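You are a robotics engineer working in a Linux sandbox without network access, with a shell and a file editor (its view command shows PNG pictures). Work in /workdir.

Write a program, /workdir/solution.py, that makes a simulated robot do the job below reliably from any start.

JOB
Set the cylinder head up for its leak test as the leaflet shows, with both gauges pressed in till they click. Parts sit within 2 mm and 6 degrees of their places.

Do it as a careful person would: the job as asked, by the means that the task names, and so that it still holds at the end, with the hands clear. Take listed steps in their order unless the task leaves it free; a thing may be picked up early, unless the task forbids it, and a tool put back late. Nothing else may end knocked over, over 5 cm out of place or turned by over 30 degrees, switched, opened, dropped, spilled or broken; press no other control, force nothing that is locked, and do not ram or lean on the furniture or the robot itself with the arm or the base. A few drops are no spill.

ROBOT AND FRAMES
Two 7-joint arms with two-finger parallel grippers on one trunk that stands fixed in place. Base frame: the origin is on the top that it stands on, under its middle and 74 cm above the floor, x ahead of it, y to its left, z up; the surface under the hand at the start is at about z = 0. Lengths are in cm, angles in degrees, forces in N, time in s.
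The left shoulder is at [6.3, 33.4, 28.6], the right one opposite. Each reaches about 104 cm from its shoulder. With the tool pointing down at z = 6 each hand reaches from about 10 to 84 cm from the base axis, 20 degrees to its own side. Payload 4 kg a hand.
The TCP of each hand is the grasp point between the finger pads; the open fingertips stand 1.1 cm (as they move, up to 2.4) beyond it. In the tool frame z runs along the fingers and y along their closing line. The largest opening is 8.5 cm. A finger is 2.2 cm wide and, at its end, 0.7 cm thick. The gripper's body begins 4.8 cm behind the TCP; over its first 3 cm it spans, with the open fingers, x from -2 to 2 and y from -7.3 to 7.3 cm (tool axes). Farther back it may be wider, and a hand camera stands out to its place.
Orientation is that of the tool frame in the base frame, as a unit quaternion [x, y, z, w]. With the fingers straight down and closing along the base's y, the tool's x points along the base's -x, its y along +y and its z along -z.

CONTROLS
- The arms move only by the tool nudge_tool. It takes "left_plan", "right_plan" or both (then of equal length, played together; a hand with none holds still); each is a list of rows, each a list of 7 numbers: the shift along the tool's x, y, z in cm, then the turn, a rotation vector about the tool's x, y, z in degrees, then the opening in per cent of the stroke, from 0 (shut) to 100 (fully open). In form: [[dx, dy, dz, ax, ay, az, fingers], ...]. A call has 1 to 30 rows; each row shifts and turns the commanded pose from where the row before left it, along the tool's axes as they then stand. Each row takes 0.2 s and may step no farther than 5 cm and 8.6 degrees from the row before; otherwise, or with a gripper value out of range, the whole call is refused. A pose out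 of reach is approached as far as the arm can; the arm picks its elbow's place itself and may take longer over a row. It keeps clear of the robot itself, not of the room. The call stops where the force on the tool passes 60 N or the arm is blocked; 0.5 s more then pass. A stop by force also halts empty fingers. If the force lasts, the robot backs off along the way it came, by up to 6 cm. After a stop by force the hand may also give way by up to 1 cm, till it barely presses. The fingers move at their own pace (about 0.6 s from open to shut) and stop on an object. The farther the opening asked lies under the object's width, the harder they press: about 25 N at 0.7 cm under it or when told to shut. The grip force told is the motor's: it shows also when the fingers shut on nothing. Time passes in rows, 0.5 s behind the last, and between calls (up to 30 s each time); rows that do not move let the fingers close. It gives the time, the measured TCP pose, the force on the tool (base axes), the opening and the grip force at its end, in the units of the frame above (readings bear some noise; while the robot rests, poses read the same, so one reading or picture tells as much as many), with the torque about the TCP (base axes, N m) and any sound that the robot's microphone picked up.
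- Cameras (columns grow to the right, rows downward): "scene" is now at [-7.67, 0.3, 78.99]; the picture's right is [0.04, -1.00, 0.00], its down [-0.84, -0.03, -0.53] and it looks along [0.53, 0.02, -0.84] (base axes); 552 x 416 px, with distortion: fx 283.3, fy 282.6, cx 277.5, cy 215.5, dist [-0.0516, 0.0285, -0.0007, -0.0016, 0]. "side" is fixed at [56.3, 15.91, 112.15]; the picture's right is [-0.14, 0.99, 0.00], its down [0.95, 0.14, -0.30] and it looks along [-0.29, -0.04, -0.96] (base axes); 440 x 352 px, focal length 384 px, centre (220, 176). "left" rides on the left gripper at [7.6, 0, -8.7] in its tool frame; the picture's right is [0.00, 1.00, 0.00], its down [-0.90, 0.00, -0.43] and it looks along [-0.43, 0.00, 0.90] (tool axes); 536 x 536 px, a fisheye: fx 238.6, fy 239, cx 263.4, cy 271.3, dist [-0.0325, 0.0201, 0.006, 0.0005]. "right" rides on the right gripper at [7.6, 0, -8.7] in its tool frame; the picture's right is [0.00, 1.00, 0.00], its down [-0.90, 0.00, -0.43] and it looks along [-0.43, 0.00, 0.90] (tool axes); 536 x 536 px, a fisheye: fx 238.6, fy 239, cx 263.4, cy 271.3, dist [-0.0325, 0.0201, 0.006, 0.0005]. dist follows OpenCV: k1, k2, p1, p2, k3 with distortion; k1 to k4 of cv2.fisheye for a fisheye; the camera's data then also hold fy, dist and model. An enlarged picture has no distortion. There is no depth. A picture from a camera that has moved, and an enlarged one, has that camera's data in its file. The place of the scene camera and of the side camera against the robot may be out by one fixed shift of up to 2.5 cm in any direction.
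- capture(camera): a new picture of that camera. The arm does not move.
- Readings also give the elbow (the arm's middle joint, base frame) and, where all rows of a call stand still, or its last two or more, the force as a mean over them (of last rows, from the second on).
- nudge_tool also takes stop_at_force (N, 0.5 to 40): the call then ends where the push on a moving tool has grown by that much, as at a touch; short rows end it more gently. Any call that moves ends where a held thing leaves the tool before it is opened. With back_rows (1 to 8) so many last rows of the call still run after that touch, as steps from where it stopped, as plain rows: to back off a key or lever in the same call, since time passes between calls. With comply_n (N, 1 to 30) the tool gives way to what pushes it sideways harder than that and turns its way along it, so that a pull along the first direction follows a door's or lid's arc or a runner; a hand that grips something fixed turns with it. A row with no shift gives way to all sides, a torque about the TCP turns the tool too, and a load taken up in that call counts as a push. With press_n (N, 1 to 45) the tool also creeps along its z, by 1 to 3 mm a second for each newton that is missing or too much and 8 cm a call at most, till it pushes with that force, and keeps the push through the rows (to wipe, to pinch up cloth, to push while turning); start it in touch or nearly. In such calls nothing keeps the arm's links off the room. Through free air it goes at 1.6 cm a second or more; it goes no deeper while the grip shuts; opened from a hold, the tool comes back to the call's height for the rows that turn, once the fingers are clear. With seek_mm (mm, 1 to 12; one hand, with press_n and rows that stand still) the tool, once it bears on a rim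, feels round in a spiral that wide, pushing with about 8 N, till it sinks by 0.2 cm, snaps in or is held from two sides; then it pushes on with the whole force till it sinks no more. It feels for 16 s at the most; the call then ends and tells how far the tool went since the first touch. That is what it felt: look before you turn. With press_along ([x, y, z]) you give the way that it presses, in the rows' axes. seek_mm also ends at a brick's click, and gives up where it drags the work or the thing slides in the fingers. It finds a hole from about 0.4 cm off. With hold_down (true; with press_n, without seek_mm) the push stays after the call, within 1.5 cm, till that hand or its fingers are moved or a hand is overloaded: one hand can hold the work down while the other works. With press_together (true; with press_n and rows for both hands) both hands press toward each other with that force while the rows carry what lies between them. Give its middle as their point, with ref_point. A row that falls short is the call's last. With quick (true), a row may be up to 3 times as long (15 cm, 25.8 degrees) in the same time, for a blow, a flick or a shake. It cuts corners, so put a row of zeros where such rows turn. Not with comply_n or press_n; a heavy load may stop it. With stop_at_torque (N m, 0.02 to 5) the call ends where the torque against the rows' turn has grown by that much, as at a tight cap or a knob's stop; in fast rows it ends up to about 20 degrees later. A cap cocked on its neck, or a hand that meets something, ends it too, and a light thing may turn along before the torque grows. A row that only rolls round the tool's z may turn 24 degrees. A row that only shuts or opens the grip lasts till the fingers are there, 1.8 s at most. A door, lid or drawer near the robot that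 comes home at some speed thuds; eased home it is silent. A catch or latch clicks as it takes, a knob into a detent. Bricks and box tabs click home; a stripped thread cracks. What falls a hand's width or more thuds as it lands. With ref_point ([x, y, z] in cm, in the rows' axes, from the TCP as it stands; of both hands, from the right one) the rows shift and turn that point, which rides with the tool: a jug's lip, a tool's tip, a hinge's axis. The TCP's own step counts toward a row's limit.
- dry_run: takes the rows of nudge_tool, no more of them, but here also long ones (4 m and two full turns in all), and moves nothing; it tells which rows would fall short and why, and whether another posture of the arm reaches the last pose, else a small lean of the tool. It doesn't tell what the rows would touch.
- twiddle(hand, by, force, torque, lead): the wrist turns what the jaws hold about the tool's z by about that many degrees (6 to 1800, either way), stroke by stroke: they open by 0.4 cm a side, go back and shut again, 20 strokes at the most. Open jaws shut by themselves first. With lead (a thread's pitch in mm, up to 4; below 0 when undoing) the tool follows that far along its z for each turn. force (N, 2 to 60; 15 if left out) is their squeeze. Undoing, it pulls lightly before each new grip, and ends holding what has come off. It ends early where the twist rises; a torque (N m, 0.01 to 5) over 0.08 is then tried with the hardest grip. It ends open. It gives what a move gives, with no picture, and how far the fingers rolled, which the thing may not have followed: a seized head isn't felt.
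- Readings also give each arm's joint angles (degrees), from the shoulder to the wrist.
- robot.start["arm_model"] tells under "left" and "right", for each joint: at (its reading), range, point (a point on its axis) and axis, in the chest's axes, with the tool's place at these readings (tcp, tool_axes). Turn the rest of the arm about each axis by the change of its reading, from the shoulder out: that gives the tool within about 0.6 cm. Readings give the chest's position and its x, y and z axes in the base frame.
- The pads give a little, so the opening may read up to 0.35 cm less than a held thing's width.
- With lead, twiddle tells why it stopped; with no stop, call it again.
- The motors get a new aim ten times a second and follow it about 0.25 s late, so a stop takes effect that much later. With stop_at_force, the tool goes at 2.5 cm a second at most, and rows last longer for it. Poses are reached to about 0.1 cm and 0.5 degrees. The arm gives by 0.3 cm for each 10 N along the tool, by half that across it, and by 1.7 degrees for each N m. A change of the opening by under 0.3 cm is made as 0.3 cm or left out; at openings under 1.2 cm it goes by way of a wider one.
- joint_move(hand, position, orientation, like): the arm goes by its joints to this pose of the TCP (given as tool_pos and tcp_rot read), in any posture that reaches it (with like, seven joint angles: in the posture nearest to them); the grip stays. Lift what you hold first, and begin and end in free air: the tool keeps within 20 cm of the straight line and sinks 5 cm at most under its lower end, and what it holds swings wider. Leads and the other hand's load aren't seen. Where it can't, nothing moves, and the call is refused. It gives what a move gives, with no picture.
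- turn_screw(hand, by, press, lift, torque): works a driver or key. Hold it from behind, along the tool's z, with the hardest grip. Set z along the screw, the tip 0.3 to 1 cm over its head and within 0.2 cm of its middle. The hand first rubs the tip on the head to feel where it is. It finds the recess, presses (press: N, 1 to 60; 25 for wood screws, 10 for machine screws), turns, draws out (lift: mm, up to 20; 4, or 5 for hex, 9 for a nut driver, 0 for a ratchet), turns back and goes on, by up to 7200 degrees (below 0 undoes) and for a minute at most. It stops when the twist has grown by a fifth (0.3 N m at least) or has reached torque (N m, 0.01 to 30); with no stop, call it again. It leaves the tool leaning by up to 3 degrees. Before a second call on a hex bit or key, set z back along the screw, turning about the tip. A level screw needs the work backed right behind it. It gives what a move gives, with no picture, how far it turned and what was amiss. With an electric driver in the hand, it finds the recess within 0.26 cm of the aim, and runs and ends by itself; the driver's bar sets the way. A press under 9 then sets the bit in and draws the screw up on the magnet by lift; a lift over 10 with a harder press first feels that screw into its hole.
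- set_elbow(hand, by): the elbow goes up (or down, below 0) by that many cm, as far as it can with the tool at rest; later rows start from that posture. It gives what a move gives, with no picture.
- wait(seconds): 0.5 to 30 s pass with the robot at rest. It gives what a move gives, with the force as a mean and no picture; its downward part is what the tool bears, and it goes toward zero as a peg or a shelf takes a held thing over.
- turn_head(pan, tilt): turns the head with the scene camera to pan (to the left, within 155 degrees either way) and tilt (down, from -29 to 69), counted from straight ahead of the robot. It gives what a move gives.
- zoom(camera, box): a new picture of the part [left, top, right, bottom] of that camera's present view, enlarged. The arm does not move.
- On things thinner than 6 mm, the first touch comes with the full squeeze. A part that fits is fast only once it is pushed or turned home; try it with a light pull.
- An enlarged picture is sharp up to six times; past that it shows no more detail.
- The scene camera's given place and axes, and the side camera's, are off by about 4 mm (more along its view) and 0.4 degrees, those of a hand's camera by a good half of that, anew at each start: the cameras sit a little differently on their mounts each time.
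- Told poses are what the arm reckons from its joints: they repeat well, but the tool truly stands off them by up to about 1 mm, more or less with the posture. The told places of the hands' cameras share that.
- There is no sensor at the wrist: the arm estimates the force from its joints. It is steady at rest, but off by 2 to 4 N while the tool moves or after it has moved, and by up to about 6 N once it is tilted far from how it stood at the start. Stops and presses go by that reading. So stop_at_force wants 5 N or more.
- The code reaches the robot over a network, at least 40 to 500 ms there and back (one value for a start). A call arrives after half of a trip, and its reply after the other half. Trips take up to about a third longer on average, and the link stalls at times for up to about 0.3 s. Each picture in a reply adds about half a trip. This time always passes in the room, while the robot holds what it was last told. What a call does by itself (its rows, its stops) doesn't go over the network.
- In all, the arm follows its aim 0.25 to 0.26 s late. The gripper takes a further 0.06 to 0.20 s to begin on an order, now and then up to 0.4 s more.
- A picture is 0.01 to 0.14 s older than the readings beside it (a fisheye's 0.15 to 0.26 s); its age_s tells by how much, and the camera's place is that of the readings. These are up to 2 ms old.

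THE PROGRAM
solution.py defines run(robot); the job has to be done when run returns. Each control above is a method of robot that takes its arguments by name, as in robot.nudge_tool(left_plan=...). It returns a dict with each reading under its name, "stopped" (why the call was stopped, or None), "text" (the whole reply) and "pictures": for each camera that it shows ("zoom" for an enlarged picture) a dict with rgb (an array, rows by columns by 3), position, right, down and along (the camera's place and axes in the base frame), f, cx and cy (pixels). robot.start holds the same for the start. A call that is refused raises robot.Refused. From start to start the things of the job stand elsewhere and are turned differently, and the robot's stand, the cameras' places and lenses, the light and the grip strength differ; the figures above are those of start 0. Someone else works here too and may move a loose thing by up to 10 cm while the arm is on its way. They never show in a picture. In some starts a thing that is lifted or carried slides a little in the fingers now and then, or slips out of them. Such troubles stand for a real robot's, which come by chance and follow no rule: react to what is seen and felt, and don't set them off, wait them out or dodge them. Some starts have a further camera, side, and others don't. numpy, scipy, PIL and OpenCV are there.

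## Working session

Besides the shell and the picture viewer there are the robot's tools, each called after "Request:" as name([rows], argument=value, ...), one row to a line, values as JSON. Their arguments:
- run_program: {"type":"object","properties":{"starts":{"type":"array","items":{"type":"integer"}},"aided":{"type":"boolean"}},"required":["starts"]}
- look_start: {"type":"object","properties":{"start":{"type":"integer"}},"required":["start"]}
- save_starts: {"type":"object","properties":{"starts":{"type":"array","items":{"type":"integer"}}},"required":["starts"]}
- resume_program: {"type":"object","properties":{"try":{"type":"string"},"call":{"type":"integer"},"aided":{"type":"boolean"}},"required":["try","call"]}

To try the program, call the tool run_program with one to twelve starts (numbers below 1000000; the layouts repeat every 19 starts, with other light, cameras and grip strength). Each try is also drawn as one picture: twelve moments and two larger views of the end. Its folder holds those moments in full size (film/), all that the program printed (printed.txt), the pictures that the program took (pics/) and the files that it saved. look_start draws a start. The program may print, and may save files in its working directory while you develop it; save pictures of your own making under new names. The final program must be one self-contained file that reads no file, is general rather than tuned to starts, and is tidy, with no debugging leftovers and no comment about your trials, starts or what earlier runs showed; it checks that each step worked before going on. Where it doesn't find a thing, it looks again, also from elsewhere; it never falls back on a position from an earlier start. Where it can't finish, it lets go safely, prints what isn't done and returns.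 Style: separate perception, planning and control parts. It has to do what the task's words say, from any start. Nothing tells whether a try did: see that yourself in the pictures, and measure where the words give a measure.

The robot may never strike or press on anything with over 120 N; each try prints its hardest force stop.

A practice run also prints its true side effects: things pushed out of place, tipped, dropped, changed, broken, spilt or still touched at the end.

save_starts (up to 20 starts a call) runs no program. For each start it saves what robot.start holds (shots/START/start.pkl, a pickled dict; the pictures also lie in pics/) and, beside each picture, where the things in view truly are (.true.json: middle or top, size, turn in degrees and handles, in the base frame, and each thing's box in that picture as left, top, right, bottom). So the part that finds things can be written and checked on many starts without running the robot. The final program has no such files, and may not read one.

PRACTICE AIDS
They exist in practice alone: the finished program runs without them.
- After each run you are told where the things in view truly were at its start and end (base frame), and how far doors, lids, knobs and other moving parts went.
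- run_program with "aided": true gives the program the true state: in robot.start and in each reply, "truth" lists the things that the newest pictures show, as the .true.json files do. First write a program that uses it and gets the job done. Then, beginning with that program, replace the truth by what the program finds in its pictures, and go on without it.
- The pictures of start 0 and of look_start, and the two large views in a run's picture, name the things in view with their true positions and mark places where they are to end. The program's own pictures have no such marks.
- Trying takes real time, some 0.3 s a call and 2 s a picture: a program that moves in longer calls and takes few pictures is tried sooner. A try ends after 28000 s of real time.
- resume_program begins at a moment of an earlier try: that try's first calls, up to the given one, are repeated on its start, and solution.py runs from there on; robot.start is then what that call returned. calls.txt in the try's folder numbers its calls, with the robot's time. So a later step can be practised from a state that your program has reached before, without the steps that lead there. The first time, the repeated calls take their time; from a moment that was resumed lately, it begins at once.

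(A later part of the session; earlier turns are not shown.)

```bash
cd /workdir && cat devhook.py
```

```text
"""Development hooks: logs calls and fits, saves overlays and checkpoints."""
import time, pickle, traceback, functools, cv2, numpy as np, os, glob
class Stop(Exception): pass
def install(G,robot):
    log=open('trace.txt','w'); S=dict(t=0,n=0,calls=0); t0=time.time()
    np.set_printoptions(precision=2,suppress=True,linewidth=200)
    def say(*a): print('%6.1f'%S['t'],*a,file=log,flush=True)
    G['say']=say; G['S']=S
    Body=G['Body']; call=Body.call; gap=G['gap']; angle=G['angle']; Z=G['Z']; inverse=G['inverse']; carry=G['carry']
    def logged_call(self,control,**a):
        try: r=call(self,control,**a)
        except G['Trouble'] as e: say('    REFUSED',str(e)[:200]); raise
        S['t']=r.get('time',S['t']); S['body']=self; S['calls']+=1
        h=a.get('hand') or ('left' if 'left_plan' in a else 'right' if 'right_plan' in a else None)
        if h:
            if control=='joint_move': extra='dq %.0f'%np.abs(self.posture(h)-a['like']).max()
            else: extra='rows %d'%len(a.get(h+'_plan',()))
            say('   ',control[:5],h[0],self.tool(h)[:3,3],'F',np.round(self.readings[h+'_ft_force']),'op',self.opening(h),extra,(r['stopped'] or '')[:110],r.get('heard') or '','REACH' if 'reach' in r['text'] else '')
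        elif r.get('heard'): say('    heard',r['heard'])
        return r
    Body.call=logged_call
    view=Body.view
    def logged_view(self,hand,*a,**k):
        v=view(self,hand,*a,**k); S['n']+=1; v.picture['n']=S['n']
        pickle.dump(dict(pic={k:x for k,x in v.picture.items() if k!='im'},camera=v.camera,metal=v.metal,tool=self.tool(hand),opening=self.opening(hand),hand=hand,robot=[(type(s).__name__,s.low,s.high,s.where) for s in v.robot]),open('v%03d.pkl'%S['n'],'wb'))
        S['last']=S.get('last','')+' %d%s'%(S['n'],hand[0]); return v
    Body.view=logged_view
    def ns(): return 'v'+S.pop('last','')
    def draw(v,t,col=None):
        im=v.picture.setdefault('im',v.picture['rgb'].copy())
        _,px,_,_,_,vis=G['trace'](v,t.shape,t.pose[None],list(v.robot))
        for u in px[vis]: cv2.circle(im,tuple(np.round(u*16).astype(int)),14,col or((0,255,0) if isinstance(t.shape,G['Turned']) else (255,0,255)),-1,cv2.LINE_AA,4)
        cv2.imwrite('o%03d.jpg'%v.picture['n'],im[...,::-1],[1,92])
    def wrap(name,show):
        f=G.get(name)
        if f is None: return
        def g(*a,**k):
            t=time.time(); r=f(*a,**k)
            try: show(r,time.time()-t,*a,**k)
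            except Exception: say(traceback.format_exc())
            return r
        G[name]=g
    def six(a,b):
        d=inverse(a)@b; return d[:3,3],G['rotvec'](d[:3,:3]).round(1)
    def s_spot(r,dt,v,part,*a,**k): draw(v,r); say('  spot',ns(),r.shape.name,'%.2f'%r.score,r.middle,'d',r.middle-part.middle,'%.1f'%angle(r.axis,part.axis))
    def s_reg(r,dt,v,th,*a,**k):
        draw(r[0],th,(0,200,255)); S['reg']=S.get('reg','')+' %.2f %s'%(r[1],carry(r[0].camera@inverse(v.camera),th.middle)-th.middle)
    def s_hand(r,dt,views,shape,guess,pads):
        for v in views: draw(v,r)
        pickle.dump(dict(shape=shape.name,guess=guess,pads=pads,pose=r.pose,views=[(v.picture['n'],v.camera,[(type(s).__name__,s.low,s.high,s.where) for s in v.robot]) for v in views]),open('h%03d.pkl'%views[0].picture['n'],'wb'))
        say('  in_hand',ns(),'%.2f'%r.score,'tip',r.pose[:3,3],'d',(r.pose-guess)[:3,3],'turn %.1f'%angle(r.axis,guess[:3,2]),'lean %.1f'%angle(r.axis,Z),'| reg'+S.pop('reg',''),'t%.1f'%dt)
    def s_place(r,dt,views,shape,home,highest,screens):
        for v in views: draw(v,r)
        pickle.dump(dict(shape=shape.name,home=home,highest=highest,screens=[(type(s).__name__,s.low,s.high,s.where) for s in screens],views=[(v.picture['n'],v.camera,[(type(s).__name__,s.low,s.high,s.where) for s in v.robot]) for v in views]),open('p%03d.pkl'%views[0].picture['n'],'wb'))
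        say('  in_place',ns(),shape.name,'%.2f'%r.score,(r.pose-home)[:3,3],'lean %.1f'%angle(r.axis,Z),'| reg'+S.pop('reg',''))
    def s_parts(r,dt,views,wanted,middle,reach,things):
        pickle.dump(dict(wanted={k.name:n for k,n in wanted.items()},middle=middle,reach=reach,things=[(t.shape.name,t.pose) for t in things],views=[v.picture['n'] for v in views]),open('f%03d.pkl'%views[0].picture['n'],'wb'))
        say('  found',ns(),list(wanted.values()),['%s %.2f/%.2f %s %.0f'%(p.shape.name[0],p.score,p.margin,p.middle.round(1),angle(p.axis,Z)) for p in r],'t%.0f'%dt)
    def s_fix(r,dt,*a,**k): say('  fixture',r.shape.name,'%.2f'%r.score,r.middle,'t%.0f'%dt)
    def s_cal(r,dt,*a,**k): say('  calibrate',ns(),*six(np.eye(4),r[0]),'%.2f'%r[1].score,r[1].middle)
    def s_picks(r,dt,space,part,grips,*a,**k):
        d=lambda p:'w%.1f pitch %.0f op %.1f cost %.1f z%s lift %s'%(p.grip.width,np.degrees(np.arctan2(-p.grip.tool[0,2],-p.grip.tool[2,2])),p.opening,p.cost,p.tool[:3,2],p.lift)
        say('  picks',part.shape.name,part.middle,'%.0f'%angle(part.axis,Z),len(r),d(r[0]) if r else '','t%.1f'%dt)
    for n,f in dict(spot=s_spot,register=s_reg,in_hand=s_hand,in_place=s_place,find_parts=s_parts,find_fixture=s_fix,calibrate=s_cal,plan_picks=s_picks).items(): wrap(n,f)
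    G['draw']=draw
    def method(cls,name):
        f=getattr(cls,name)
        def g(self,*a,**k):
            if name=='fill': save(self)
            if name in('fill','survey') and not S.get('fin') and (time.time()-t0>G.get('LIMIT',2400) or S.get('same',0)>=G.get('SAME',3)): say('DEV STOP'); raise Stop()
            if name=='finish': S['fin']=1
            say(name.upper(),*[x if isinstance(x,(str,int,float)) else getattr(getattr(x,'shape',None),'name',x if isinstance(x,np.ndarray) and x.size<4 else '') for x in a],'| call %d real %.0f'%(S['calls'],time.time()-t0))
            try: return f(self,*a,**k)
            except G['Trouble'] as e:
                if not getattr(e,'said',0): say('!! TROUBLE',e); e.said=1; S['same']=S.get('same',0)+1 if S.get('text')==str(e) else 1; S['text']=str(e)
                raise
            except Stop: raise
            except Exception:
                say(traceback.format_exc()); raise
        setattr(cls,name,g)
    for cls in('Scout','Worker','Job'):
        for name in('survey','take','insert','fill','confirm','press','put_down','finish','audit'):
            if hasattr(G[cls],name): method(G[cls],name)
    # checkpoints
    shapes={v.name:v for v in G.values() if isinstance(v,(G['Rigid'],G['Turned']))}; PL=G['PLACES']
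    def save(job):
        if job.worker.part is not None: return
        sc=job.scout; B=lambda b:(b.low,b.high)
        D=dict(things=[(t.shape.name,t.pose) for t in sc.things],placed={PL.index(p):sc.things.index(t) for p,t in sc.placed.items()},wall=B(sc.wall),unseen={k:B(b) for k,b in sc.unseen.items()},
               calibrated=sc.calibrated,parked=sc.parked,mount=job.body.mount,metal=job.body.metal,told=job.body.told_mount,asked=job.body.asked,done=[PL.index(p) for p in job.done],doubt=job.doubt,failed=job.worker.failed,hand=job.worker.hand,calls=S['calls'],n=S['n'],
               key=[job.body.readings[h+'_tool_pos'] for h in G['HANDS']],time=S['t'],arm_model=robot.start.get('arm_model'))
        pickle.dump(D,open('c%04d.pkl'%S['calls'],'wb'))
    init=G['Job'].__init__
    def resumed(job,robot):
        init(job,robot); t=robot.start.get('time',0)
        if t<1: return
        best=None
        for f in sorted(glob.glob('/workdir/runs/*/c[0-9]*.pkl')):
            D=pickle.load(open(f,'rb')); d=np.abs(np.array(D['key'])-[robot.start[h+'_tool_pos'] for h in G['HANDS']]).max()+0.02*abs(D['time']-t)
            if best is None or d<best[0]: best=d,f,D
        d,f,D=best; say('RESUME',f,d); sc=job.scout; Box=G['Box']
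        sc.things=[G['Thing'](shapes[n],P) for n,P in D['things']]; sc.placed={PL[i]:sc.things[j] for i,j in D['placed'].items()}
        sc.wall=Box(*D['wall']); sc.unseen={k:Box(*b) for k,b in D['unseen'].items()}; sc.calibrated=D['calibrated']; sc.parked=D['parked']
        job.body.mount=D['mount']; job.body.metal=D.get('metal',job.body.metal); job.body.told_mount=D['told']; job.body.asked=D['asked']; job.done=[PL[i] for i in D['done']]; job.doubt=D['doubt']; job.worker.failed=D['failed']; job.worker.hand=D['hand']; S['calls']=D['calls']+2
    G['Job'].__init__=resumed
    # drop injection: starts 190..379 skip the valves and drop parts once
    import re
    m=re.search(r'start(\d+)',os.getcwd()); num=int(m[1]) if m else 0; say('cwd',os.getcwd())
    if 190<=num<380:
        rnd=np.random.default_rng(num); mode=num//19
        keep=PL[8:] if mode<16 else PL[:3]+PL[4:7]
        G['PLACES']=keep; W=G['Worker']; insert=W.insert; dropped=set()
        def dropping(w,place):
            if place in dropped or rnd.random()<0.15: dropped.add(place); return insert(w,place)
            dropped.add(place); share=rnd.choice([0,.5,1,1]); b=w.body
            if share:
                puts=G['plan_insertions'](w.space(),place,w.scout.home(place),w.grip); start=w.tool
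                w.swing([(p.hover,p.posture) for p in puts])
                d=(start-w.tool)[:3,3]*(1,1,0); d=d*(1-share)+rnd.normal(size=3)*(2,2,0)
                w.slide((G['shifted'](w.tool,d+2*Z),2))
            say('INJECT DROP',place.shape.name,share,w.tool[:3,3])
            b.set_opening(w.hand,b.opening(w.hand)+1.5); b.call('wait',seconds=1); b.set_opening(w.hand,0); w.check_grip()
        W.insert=dropping
```

```bash
cd /workdir && sed -n 521,960p lib.py
```

```text
        """Where points given in the camera's frame are in the picture."""
        return local[..., :2] / np.maximum(local[..., 2:], 0.1) * self.f + self.centre

    def project(self, points):
        return self.pixels(carry(inverse(self.camera), points))

    def inside(self, pixels, border=3):
        half = np.array(self.rgb.shape[1::-1]) / 2
        return largest(np.abs(pixels - half) - half) < -border

    def scale(self, point):
        """Pixels to the cm at a point."""
        return self.f / max(carry(inverse(self.camera), point)[2], 1.0)

    def colours(self, points, screens=()):
        """The colours of those points that show."""
        pixels = self.project(points)
        shown = self.inside(pixels) & ~hidden(points, self.camera[:3, 3], self.robot + list(screens))
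        return sample(self.rgb, pixels[None])[0, shown]

    def grain(self, pixels, blur):
        """How clearly the edges within `blur` pixels run one way (a vector at twice their angle), and how many."""
        if not self.maps:
            image = np.log(self.rgb + 25)
            gx, gy = (cv2.Sobel(image, cv2.CV_32F, i, 1 - i, scale=1 / 8) for i in (1, 0))
            xx, yy, xy = dot(gx, gx) / 3, dot(gy, gy) / 3, dot(gx, gy) / 3
            floor = max(6 * np.median((xx + yy)[::4, ::4]), 0.012 ** 2)
            self.maps[0] = np.dstack([xx - yy, 2 * xy, xx + yy]) / (xx + yy + 8 * floor)[..., None] * self.attention
        sigma = 2 ** (np.clip(round(2 * np.log2(blur)), 0, 9).item() / 2)
        shrink = max(1, int(sigma / 1.4))
        if sigma not in self.maps:
            smooth = cv2.resize(self.maps[0], None, fx=1 / shrink, fy=1 / shrink, interpolation=cv2.INTER_AREA)
            smooth = cv2.GaussianBlur(smooth, (0, 0), sigma / shrink)
            self.maps[sigma] = smooth / (smooth[..., 2:] + 0.03 + 0.15 / sigma)
        return sample(self.maps[sigma], (pixels + 0.5) / shrink - 0.5)

    def edges(self, pixels, normals, polarity, reach):
        """The offset along each normal to the likeliest edge within reach, and that edge's weight."""
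        offsets = np.arange(-np.ceil(reach) - 2, np.ceil(reach) + 2.5)
        line_ = pixels[:, None] + offsets[:, None] * normals[:, None]
        along = normals[:, None, ::-1] * (1, -1)
        left, centre, right = (sample(self.rgb, line_ + k * along) for k in (-2, 0, 2))
        profile = (left + centre + right) / 3
        step = profile[:, 2:] - profile[:, :-2]
        strength = (norm(step) - 0.6 * norm(right - left)[:, 1:-1]) / (profile[:, 1:-1].sum(-1) + 75) * 3 ** 0.5
        strength = np.where(step.sum(-1) * polarity[:, None] < 0, 0, strength)
        before, here, after = strength[:, :-2], strength[:, 1:-1], strength[:, 2:]
        offsets = offsets[2:-2] + 0.5 * (before - after) / np.minimum(before - 2 * here + after, -1e-6)
        weight = np.where((here >= before) & (here > after) & (here > 0.025), here / (np.abs(here) + 0.05), 0)
        best = np.argmax(weight * np.exp(-1.5 * (offsets / reach) ** 2), 1)[:, None]
        return np.take_along_axis(offsets, best, 1)[:, 0], np.take_along_axis(weight, best, 1)[:, 0]


def trace(view, shape, poses, screens=(), every=1, camera=None):
    """A shape's outline in a view for each of a stack of poses."""
    camera = view.camera if camera is None else camera
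    points, tangents, polarity, group, visible = shape.outline(carry(inverse(poses), camera[None, :3, 3]), every)
    to_camera = inverse(camera) @ poses
    pixels = view.pixels(carry(to_camera, points))
    along = view.pixels(carry(to_camera, points + 0.01 * tangents)) - pixels
    visible = visible & view.inside(pixels)
    if len(screens):
        visible &= ~hidden(carry(poses, points), camera[:3, 3], screens)
    return points, pixels, unit(along[..., ::-1] * (1, -1)), polarity, group, visible


def rough_scores(views, shape, poses, blur, screens=(), every=3):
    """How well the outline at each pose runs along the pictures' edges, to within `blur` cm."""
    scores, middle = [], carry(poses, shape.middle[None]).mean((0, 1))
    for chunk in np.array_split(poses, 1 + len(poses) // 1500):
        total = seen = 0
        for view in views:
            _, pixels, normals, _, group, visible = trace(view, shape, chunk, screens, every)
            grain, (nx, ny) = view.grain(pixels, blur * view.scale(middle)), np.moveaxis(normals, -1, 0)
            members = (group[:, None] == shape.groups).astype(float)
            total = total + (visible * (grain[..., 0] * (nx * nx - ny * ny) + grain[..., 1] * 2 * nx * ny)) @ members
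            seen = seen + visible @ members
        spare = 0.1 * len(views) * members.sum(0) + 1e-6
        overall = total.sum(1) / (seen + spare).sum(1)
        scores.append((overall + ((total + spare * overall[:, None]) / (seen + spare)).min(1)) / 2)
    return np.concatenate(scores)


def distinct(shape, poses, scores, apart, count):
    """The best poses, none of which lies within `apart` cm of a better one."""
    order = np.argsort(-scores)
    marks = carry(poses[order], np.array([shape.middle, 0 * Z] if isinstance(shape, Turned) else 5 * np.eye(3)))
    free, chosen = np.ones(len(order), bool), []
    while free.any() and len(chosen) < count:
        best = np.argmax(free)
        chosen.append(order[best])
        free &= norm(marks - marks[best]).max(1) > apart
    return poses[chosen], scores[chosen]


def about_middle(shape, six):
    """A small move of a shape, in its own axes and about its middle."""
    return pose(shape.middle) @ small_pose(six) @ pose(-shape.middle)


def climb(views, shape, seeds, blur, freedom, screens=(), keep=60):
    """The best poses near the best seeds, found by trying ever smaller random moves."""
    random = np.random.default_rng(0)
    poses = seeds[np.argsort(-rough_scores(views, shape, seeds, blur, (), 5))[:100 * keep]]
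    poses, _ = distinct(shape, poses, rough_scores(views, shape, poses, blur, screens), 3 * blur, keep)
    for share in (1.0, 0.7, 0.45, 0.3):
        moves = random.normal(size=(40 * len(poses), 6)) * freedom * share
        moves[::40] = 0
        tried = np.repeat(poses, 40, 0) @ about_middle(shape, moves)
        scores = rough_scores(views, shape, tried, blur * share, screens).reshape(-1, 40)
        poses = tried.reshape(-1, 40, 4, 4)[np.arange(len(scores)), scores.argmax(1)]
        poses, scores = distinct(shape, poses, scores.max(1), 3 * blur, max(3, int(keep * share)))
    return poses


def match(view, shape, where, screens, reach, camera=None):
    """The visible outline points that have an edge within `reach` cm, with where it is."""
    points, pixels, normals, polarity, group, visible = trace(
        view, shape, where[None], view.robot + list(screens), camera=camera)
    visible, scale = visible[0], view.scale(carry(where, shape.middle))
    points, pixels, normals, group = points[0, visible], pixels[0, visible], normals[0, visible], group[visible]
    offsets = weights = np.zeros(0)
    if visible.any():
        offsets, weights = view.edges(pixels, normals, polarity[visible], max(2.0, reach * scale))
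    return points, pixels + offsets[:, None] * normals, normals, weights, offsets / scale, group, scale


def align(arrange, sightings, doubt, reaches):
    """Finds the small corrections that lay outlines on the pictures' edges.

    sightings: (view, shape, screens); arrange(x): (camera pose, shape pose) for each of them;
    doubt: how far each correction may be expected to go.
    """
    x = np.zeros(len(doubt))
    for reach in reaches:
        matches = [match(view, shape, where, screens, reach, camera)
                   for (view, shape, screens), (camera, where) in zip(sightings, arrange(x))]
        weights = np.concatenate([m[3] for m in matches])

        def misfit(x):
            return np.concatenate([
                np.sum((view.pixels(carry(inverse(camera) @ where, m[0])) - m[1]) * m[2], -1) / m[6]
                for (view, _, _), (camera, where), m in zip(sightings, arrange(x), matches)])

        error, start = misfit(x), x.copy()
        slope = np.stack([(misfit(x + 1e-3 * step) - error) * 1e3 for step in np.eye(len(x))], 1)
        for width in (1.0, 0.6, 0.4, 0.3, 0.3):
            now = error + slope @ (x - start)
            trust = weights / (1 + (now / (width * reach)) ** 2) / (2 * max(reach, 0.1)) ** 2
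            x = x - np.linalg.solve(slope.T * trust @ slope + np.diag(1 / doubt ** 2),
                                    slope.T @ (trust * now) + x / doubt ** 2)
    return x


def support(views, shape, where, screens=(), within=0.1):
    """The share of the visible outline that lies on edges, judged mostly by its worst group."""
    found = [match(view, shape, where, screens, within) for view in views]
    hits = np.concatenate([(m[3] > 0) & (np.abs(m[4]) < max(within, 1 / m[6])) for m in found])
    group = np.concatenate([m[5] for m in found])
    spare = 4 + 6 * len(views)
    overall = hits.sum() / (len(hits) + spare)
    shares = [(hits[group == g].sum() + spare * overall) / (np.sum(group == g) + spare) for g in shape.groups]
    return (overall + np.min(shares)) / 2


def fit(views, shape, guess, doubt, screens=(), reaches=(0.4, 0.25, 0.15, 0.1), about=None):
    """The thing of that shape that fits the pictures best near a guessed pose.

    The doubt is a shift and a turn in the frame `about`, or else at the shape's middle in its own axes.
    """
    about = guess @ pose(shape.middle) if about is None else about
    rest = inverse(about) @ guess

    def arrange(x):
        where = about @ small_pose(x) @ rest
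        return [(view.camera, where) for view in views]

    x = align(arrange, [(view, shape, screens) for view in views], np.asarray(doubt, float), reaches)
    where = arrange(x)[0][1]
    return Thing(shape, where, support(views, shape, where, screens, max(reaches[-1], 0.06)))

# =============================================================================
# Perception: finding the things of the job
# =============================================================================

SURE, FAINT = 0.62, 0.4     # the support that a new thing needs to count as found, and one that is expected there


def best_of(things):
    return max(things, key=lambda thing: thing.score)


def flat_poses(low, high, step, yaws):
    x, y, yaw = grid(spread(low[0], high[0], step), spread(low[1], high[1], step), yaws).T
    return pose(np.stack([x, y, 0 * x], 1), turn(Z, yaw))


def screens_of(things):
    """The solids that are bulky enough to hide what is behind them."""
    return [solid.grown(-0.12) for thing in things
            for solid in (thing.solids(opaque=True) if thing.shape in (HEAD, PLATE) else thing.solids()[-1:])]


def red_share(reds, shape, poses):
    """For each pose of a board: how much of its top is red in the reddened views, less how much around it is."""
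    def share(points):
        return np.max([sample(view.rgb, view.project(carry(poses, points)))[..., 0] for view in reds], 0).mean(1) / 250

    x, y, z = shape.solids[0].high
    return (share(grid(spread(0.6 - x, x - 0.6, 3), spread(0.6 - y, y - 0.6, 3), [z]))
            - share(rectangle(x + 2.5, y + 2.5, z, 0, 3.0)[:, :3]))


def find_fixture(views, shape, low, high, things):
    """The best fit of a large thing that stands flat on the bench between two corners, beside the known things."""
    screens, reds = screens_of(things), [view.reddened() for view in views if shape in HOLES]
    views = [view.but() for view in views] + reds
    seeds = flat_poses(low, high, 1.5, np.arange(-30, 31, 6) if shape is LEAFLET else np.arange(-90, 90, 7.5))
    seeds = seeds[clearance(carry(seeds, shape.edges[::4, :3]), solids_of(things), 1).min(1) > -0.7]
    if reds:
        seeds = seeds[np.argsort(-red_share(reds, shape, seeds))[:40]]
    poses = climb(views, shape, seeds, 0.8, (1, 1, 0, 0, 0, 4), screens, keep=20)[:4]
    found = [fit(views, shape, guess, (1, 1, 0.02, 0.05, 0.05, 3), screens, (0.8, 0.5, 0.35)) for guess in poses]
    for board in found if reds else ():
        board.score = (board.score + red_share(reds, shape, board.pose[None])[0]) / 2
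    return best_of(found)


def calibrate(views, head):
    """The correction of a hand camera's mount, and the head, from views of the head in different poses.

    The head is tried both ways round: its intake seats are the wider ones.
    """
    doubt, results = np.array([0.2, 0.2, 0.2, 0.3, 0.3, 0.3, 0.5, 0.5, 0.03, 0.05, 0.05, 1.0]), []
    seeds = head.pose @ flat_poses((-2, -2), (2, 2), 0.3, (-3, -1.5, 0, 1.5, 3))
    near = climb(views, HEAD, seeds, 0.35, (0.3, 0.3, 0, 0, 0, 1), keep=5)[0]
    for guess in near @ flat_poses((-0.25, -0.25), (0.25, 0.25), 0.25, (0, 180)):
        def arrange(x):
            return [(view.camera @ small_pose(x[:6]), guess @ about_middle(HEAD, x[6:])) for view in views]

        x = align(arrange, [(view, HEAD, ()) for view in views], doubt, (0.6, 0.4, 0.3, 0.2, 0.1, 0.06))
        score = np.mean([support([view], HEAD, view.camera @ inverse(camera) @ where, within=0.08)
                         for view, (camera, where) in zip(views, arrange(x))])
        results.append((small_pose(x[:6]), Thing(HEAD, arrange(x)[0][1], score)))
    return max(results, key=lambda result: result[1].score)


def deck_colour(views, head):
    points = carry(head.pose, grid([-5.8, 5.8], spread(-10, 10, 2), [DECK]))
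    return np.median(np.vstack([view.colours(points) for view in views]), 0)


def resting_places(middle, reach, step, solids):
    """Points around a place on the bench and on the solids' tops."""
    places = grid(spread(-reach, reach, step), spread(-reach, reach, step), [0])
    places = places[norm(places) < reach] + middle * (1, 1, 0)
    found = [places]
    for solid in solids:
        back = inverse(solid.where)
        enter, leave = solid.passage(carry(back, places + 50 * Z), back[:3, :3] @ -Z)
        found.append((places + (50 - enter)[:, None] * Z)[enter < leave])
    places = np.vstack(found)
    places = places[places[:, 2] < middle[2] + 4]
    return places[clearance(places + 0.3 * Z, solids, 1) > 0.1]


def rods(views, middle, reach, solids):
    """Points in free space where the edges in all views agree on a straight line, and its direction there."""
    points = grid(spread(-reach, reach, 0.4), spread(-reach, reach, 0.4), np.arange(0.5, 7, 0.4)) + middle

    def grain(view, points):
        return view.grain(view.project(points)[:, None], 0.3 * view.scale(middle))[:, 0, :2]

    strength = sum(norm(grain(view, points)) for view in views)
    points = points[np.argsort(-strength)[:len(points) // 6]]
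    points = points[clearance(points, solids, 1) > 0.15]
    planes = strength = 0
    for view in views:
        vector, flat = grain(view, points), (view.project(points) - view.centre) / view.f
        across = np.arctan2(vector[:, 1], vector[:, 0]) / 2
        across = np.stack([np.cos(across), np.sin(across)], 1)
        normal = unit(np.c_[across, -np.sum(across * flat, 1)]) @ view.camera[:3, :3].T
        planes = planes + norm(vector)[:, None, None] ** 2 * normal[:, :, None] * normal[:, None]
        strength = strength + norm(vector) ** 2
    misfit, directions = np.linalg.eigh(planes)
    order = np.argsort(25 * misfit[:, 0] - strength)
    _, first = np.unique(np.floor(points[order] / 1.2), axis=0, return_index=True)
    chosen = order[np.sort(first)[:1000]]
    return points[chosen], directions[chosen, :, 0]


def busy(views, points, blur, share):
    """The share of the points around which the views show the most edges."""
    strength = sum(view.grain(view.project(points)[:, None], blur * view.scale(points.mean(0)))[:, 0, 2]
                   for view in views)
    return points[np.argsort(-strength)[:int(share * len(points)) + 1]]


def guesses(views, shape, middle, reach, things):
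    """Likely poses of a part that is in no hole: standing, upside down, lying or leaning."""
    solids, screens = solids_of(thing for thing in things if isinstance(thing.shape, Rigid)), screens_of(things)
    views = [view.without(things) for view in views]
    if shape is PLATE:
        places = resting_places(middle, reach, 1.3, solids)
        seeds = pose(places[:, None], turn(Z, np.arange(0, 180, 7.5))).reshape(-1, 4, 4)
        return climb(views, shape, seeds, 0.7, (0.8, 0.8, 0.6, 4, 4, 4), keep=20)
    places, half, free = resting_places(middle, reach, 0.35, solids), shape.length / 2, (0.3, 0.3, 0.4, 5, 5, 0)
    middles = busy(views, places + shape.length * Z, shape.radius, 0.25) - half * Z
    families = [(pose(middles - half * Z), free, 20), (pose(middles + half * Z, turn(X, 180)), free, 10)]
    rise, height, girth = (0.13, 0.85, 0.3) if shape in SEATS else (0.0, shape.radius, shape.radius)
    middles = busy(views, places + height * Z, girth, 0.08)
    ways = unit(turn(Z, np.arange(0, 180 if shape is DOWEL else 360, 12 if shape in SEATS else 22.5)) @ X + rise * Z)
    lying = np.concatenate([pose(middles - half * way, frame(way, Z)) for way in ways])
    families.append((lying, (0, 0.3, 0.4, 5, 0, 0), 25))
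    if shape in SEATS:
        points, ways = rods(views, middle, reach, solids)
        steep = (np.abs(ways[:, 2]) > 0.25) | (points[:, 2] > 1.6)
        families.append((np.concatenate([pose(points - along * side * ways, frame(side * ways))[steep]
                                         for side in (1, -1) for along in np.arange(1, 7, 0.7)]), free, 30))
    return np.concatenate([climb(views, shape, seeds, 0.3, moves, screens, keep) for seeds, moves, keep in families])


def overlap(a, b):
    """How deep one thing's core lies in the other."""
    def depth(a, b):
        core = np.linspace((0, 0, 0.3), 2 * a.shape.middle - 0.3 * Z, 12)
        return 0.3 - clearance(carry(a.pose, core), b.solids(), 1).min()
    return max(depth(a, b), depth(b, a))


def holes_of(things):
    return [hole for thing in things if thing.shape in HOLES for hole in carry(thing.pose, HOLES[thing.shape])]


def hole_of(part, things):
    """The bottom of the hole in a board that a part stands in, if it does."""
    foot = part.middle - part.shape.middle[2] * part.axis * (np.sign(part.axis[2]) if part.shape is DOWEL else 1)
    return next((hole for hole in holes_of(things) if norm(hole - foot) < 0.8), None)


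def is_taken(part, things):
    """Whether another part is already known to be there."""
    rivals = [thing for thing in things if isinstance(thing.shape, Turned) or thing.shape is part.shape]
    return any(overlap(part, thing) > 0.4 for thing in rivals)


def is_borne(part, things):
    """Whether a part could be at rest there: not inside a fixture, and not far from what might bear it."""
    skin = carry(part.pose, skin_of(part.shape, 0.6))
    fixed = [thing for thing in things if isinstance(thing.shape, Rigid) and thing.shape is not LEAFLET]
    lowest = skin[:, 2].min()
    ports = [cylinder(1.5, 5, DECK, thing.pose @ pose((x, y, 0)))
             for thing in fixed if thing.shape is HEAD for seats in SEATS.values() for x, y in seats]
    in_hole = hole_of(part, things) is not None or clearance(part.pose[:3, 3], ports) < 0
    nearest = clearance(skin, solids_of(fixed), 2).min()
    leaflet = clearance(skin, solids_of(thing for thing in things if thing.shape is LEAFLET), 2)
    return lowest > -0.5 and np.median(leaflet) > 1.0 and (in_hole or nearest > -0.5 and min(lowest, nearest) < 0.7)


def is_shown(views, part, things):
    """Whether the views show more of a part than a thin stem, which any straight edge would match."""
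    outlines = [trace(view, part.shape, part.pose[None], view.robot + screens_of(things)) for view in views]
    return sum(np.sum(visible & (norm(points[..., :2]) > 0.4)) for points, *_, visible in outlines) >= 40


def settled(part, things):
    """The part's pose let down exactly into its hole or onto the bench, where it all but lies or stands there."""
    shape, axis, hole = part.shape, part.axis, hole_of(part, things)
    if shape is PLATE:
        return part.pose
    if hole is not None:
        middle = part.middle * (1, 1, 0) + hole[2] * Z + shape.middle
        return pose(middle, frame(Z if shape is DOWEL else axis)) @ pose(-shape.middle)
    lying = Thing(shape, pose(rotation=frame(Z, axis + 1e-6 * X)) @ lying_pose(shape))
    for way, height, within in ((lying.axis, lying.middle[2], 4),
                                (np.sign(axis[2]) * Z, shape.length / 2, 2 + 12 / shape.length ** 1.5)):
        if angle(axis, way) < within and abs(part.middle[2] - height) < 0.3:
            middle = part.middle * (1, 1, 0) + height * Z
            return pose(middle, least_turn(axis, way) @ part.pose[:3, :3]) @ pose(-shape.middle)
    return part.pose


def shine(views, part, screens):
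    """From 1 for a valve of bright steel to -1 for a blued one."""
    points = carry(part.pose, np.vstack([np.linspace(0.6 * Z, 8.2 * Z, 16), circle(8.8 * Z, 0.8)]))
    screens = screens + [part.solids()[-1].grown(-0.03)]
    warmth = np.concatenate([view.colours(points, screens) / view.metal @ (4, 0, -3) for view in views])
    return np.clip((np.percentile(warmth, 70) - 0.45) / 0.3, -1, 1) if len(warmth) else 0.0


def refit(views, shapes, guess, things, tries=8):
    """The likeliest part of these alike shapes near a guessed pose."""
    screens, random = screens_of(things), np.random.default_rng(0)
    doubt, found = np.array([0.4, 0.4, 0.4, 5, 5, 3]), []
    for attempt in range(tries):
        shape = shapes[attempt % len(shapes)]
        if attempt >= len(shapes):
            if not 0.25 < best_of(found).score < 0.8:
                break
            guess = best_of(found).pose @ about_middle(shape, 0.7 * doubt * random.normal(size=6))
        part = fit(views, shape, guess, doubt, screens)
        part.score -= 0.25 * (not is_borne(part, things)) + is_taken(part, things)
        found.append(part)
    if len(shapes) == 1:
        return best_of(found)
    intake, exhaust = (best_of(part for part in found if part.shape is shape) for shape in (INTAKE, EXHAUST))
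    lead = intake.score - exhaust.score + 0.12 * shine(views, best_of(found), screens)
    return replace(intake if lead > 0 else exhaust, score=best_of(found).score, margin=abs(lead))


def sift(views, shapes, poses, things):
    """The sure parts near guessed poses; the best ones are taken first, and rule out what they overlap."""
    found = []
    for part in sorted([refit(views, shapes, guess, things, len(shapes)) for guess in poses], key=lambda p: -p.score):
        if part.score > 0.3 and not is_taken(part, found):
            part = refit(views, shapes, part.pose, things + found, 12)
            if part.score > SURE and is_shown(views, part, things):
                found.append(replace(part, pose=settled(part, things)))
    return found


def find_parts(views, wanted, middle, reach, things):
    """Parts of alike shapes around a place, beside the things that are known; `wanted` tells how many of each.

    Parts on top of the head are looked for only around a place that is up there.
    """
    shapes = list(wanted)
    holes = [pose(hole) for hole in holes_of(things) if shapes[0] is not PLATE and norm((hole - middle)[:2]) < reach]
    found = sift(views, shapes, holes, things)
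    for shape in shapes + shapes[:1]:
        if len(found) < sum(wanted.values()):
            parts = sift(views, shapes, guesses(views, shape, middle, reach, things + found), things + found)
            found += [part for part in parts if part.middle[2] < middle[2] + 9.5]
    found.sort(key=lambda part: -part.score)
    return [part for rank, part in enumerate(found) if rank < sum(wanted.values()) or part.score > SURE + 0.12]


def spot(view, part, things):
    """A known part as one close view shows it; its height and lean are trusted more than its place."""
    doubt = (0.3, 0.3, 0.04, 0.7, 0.7, 3)
```

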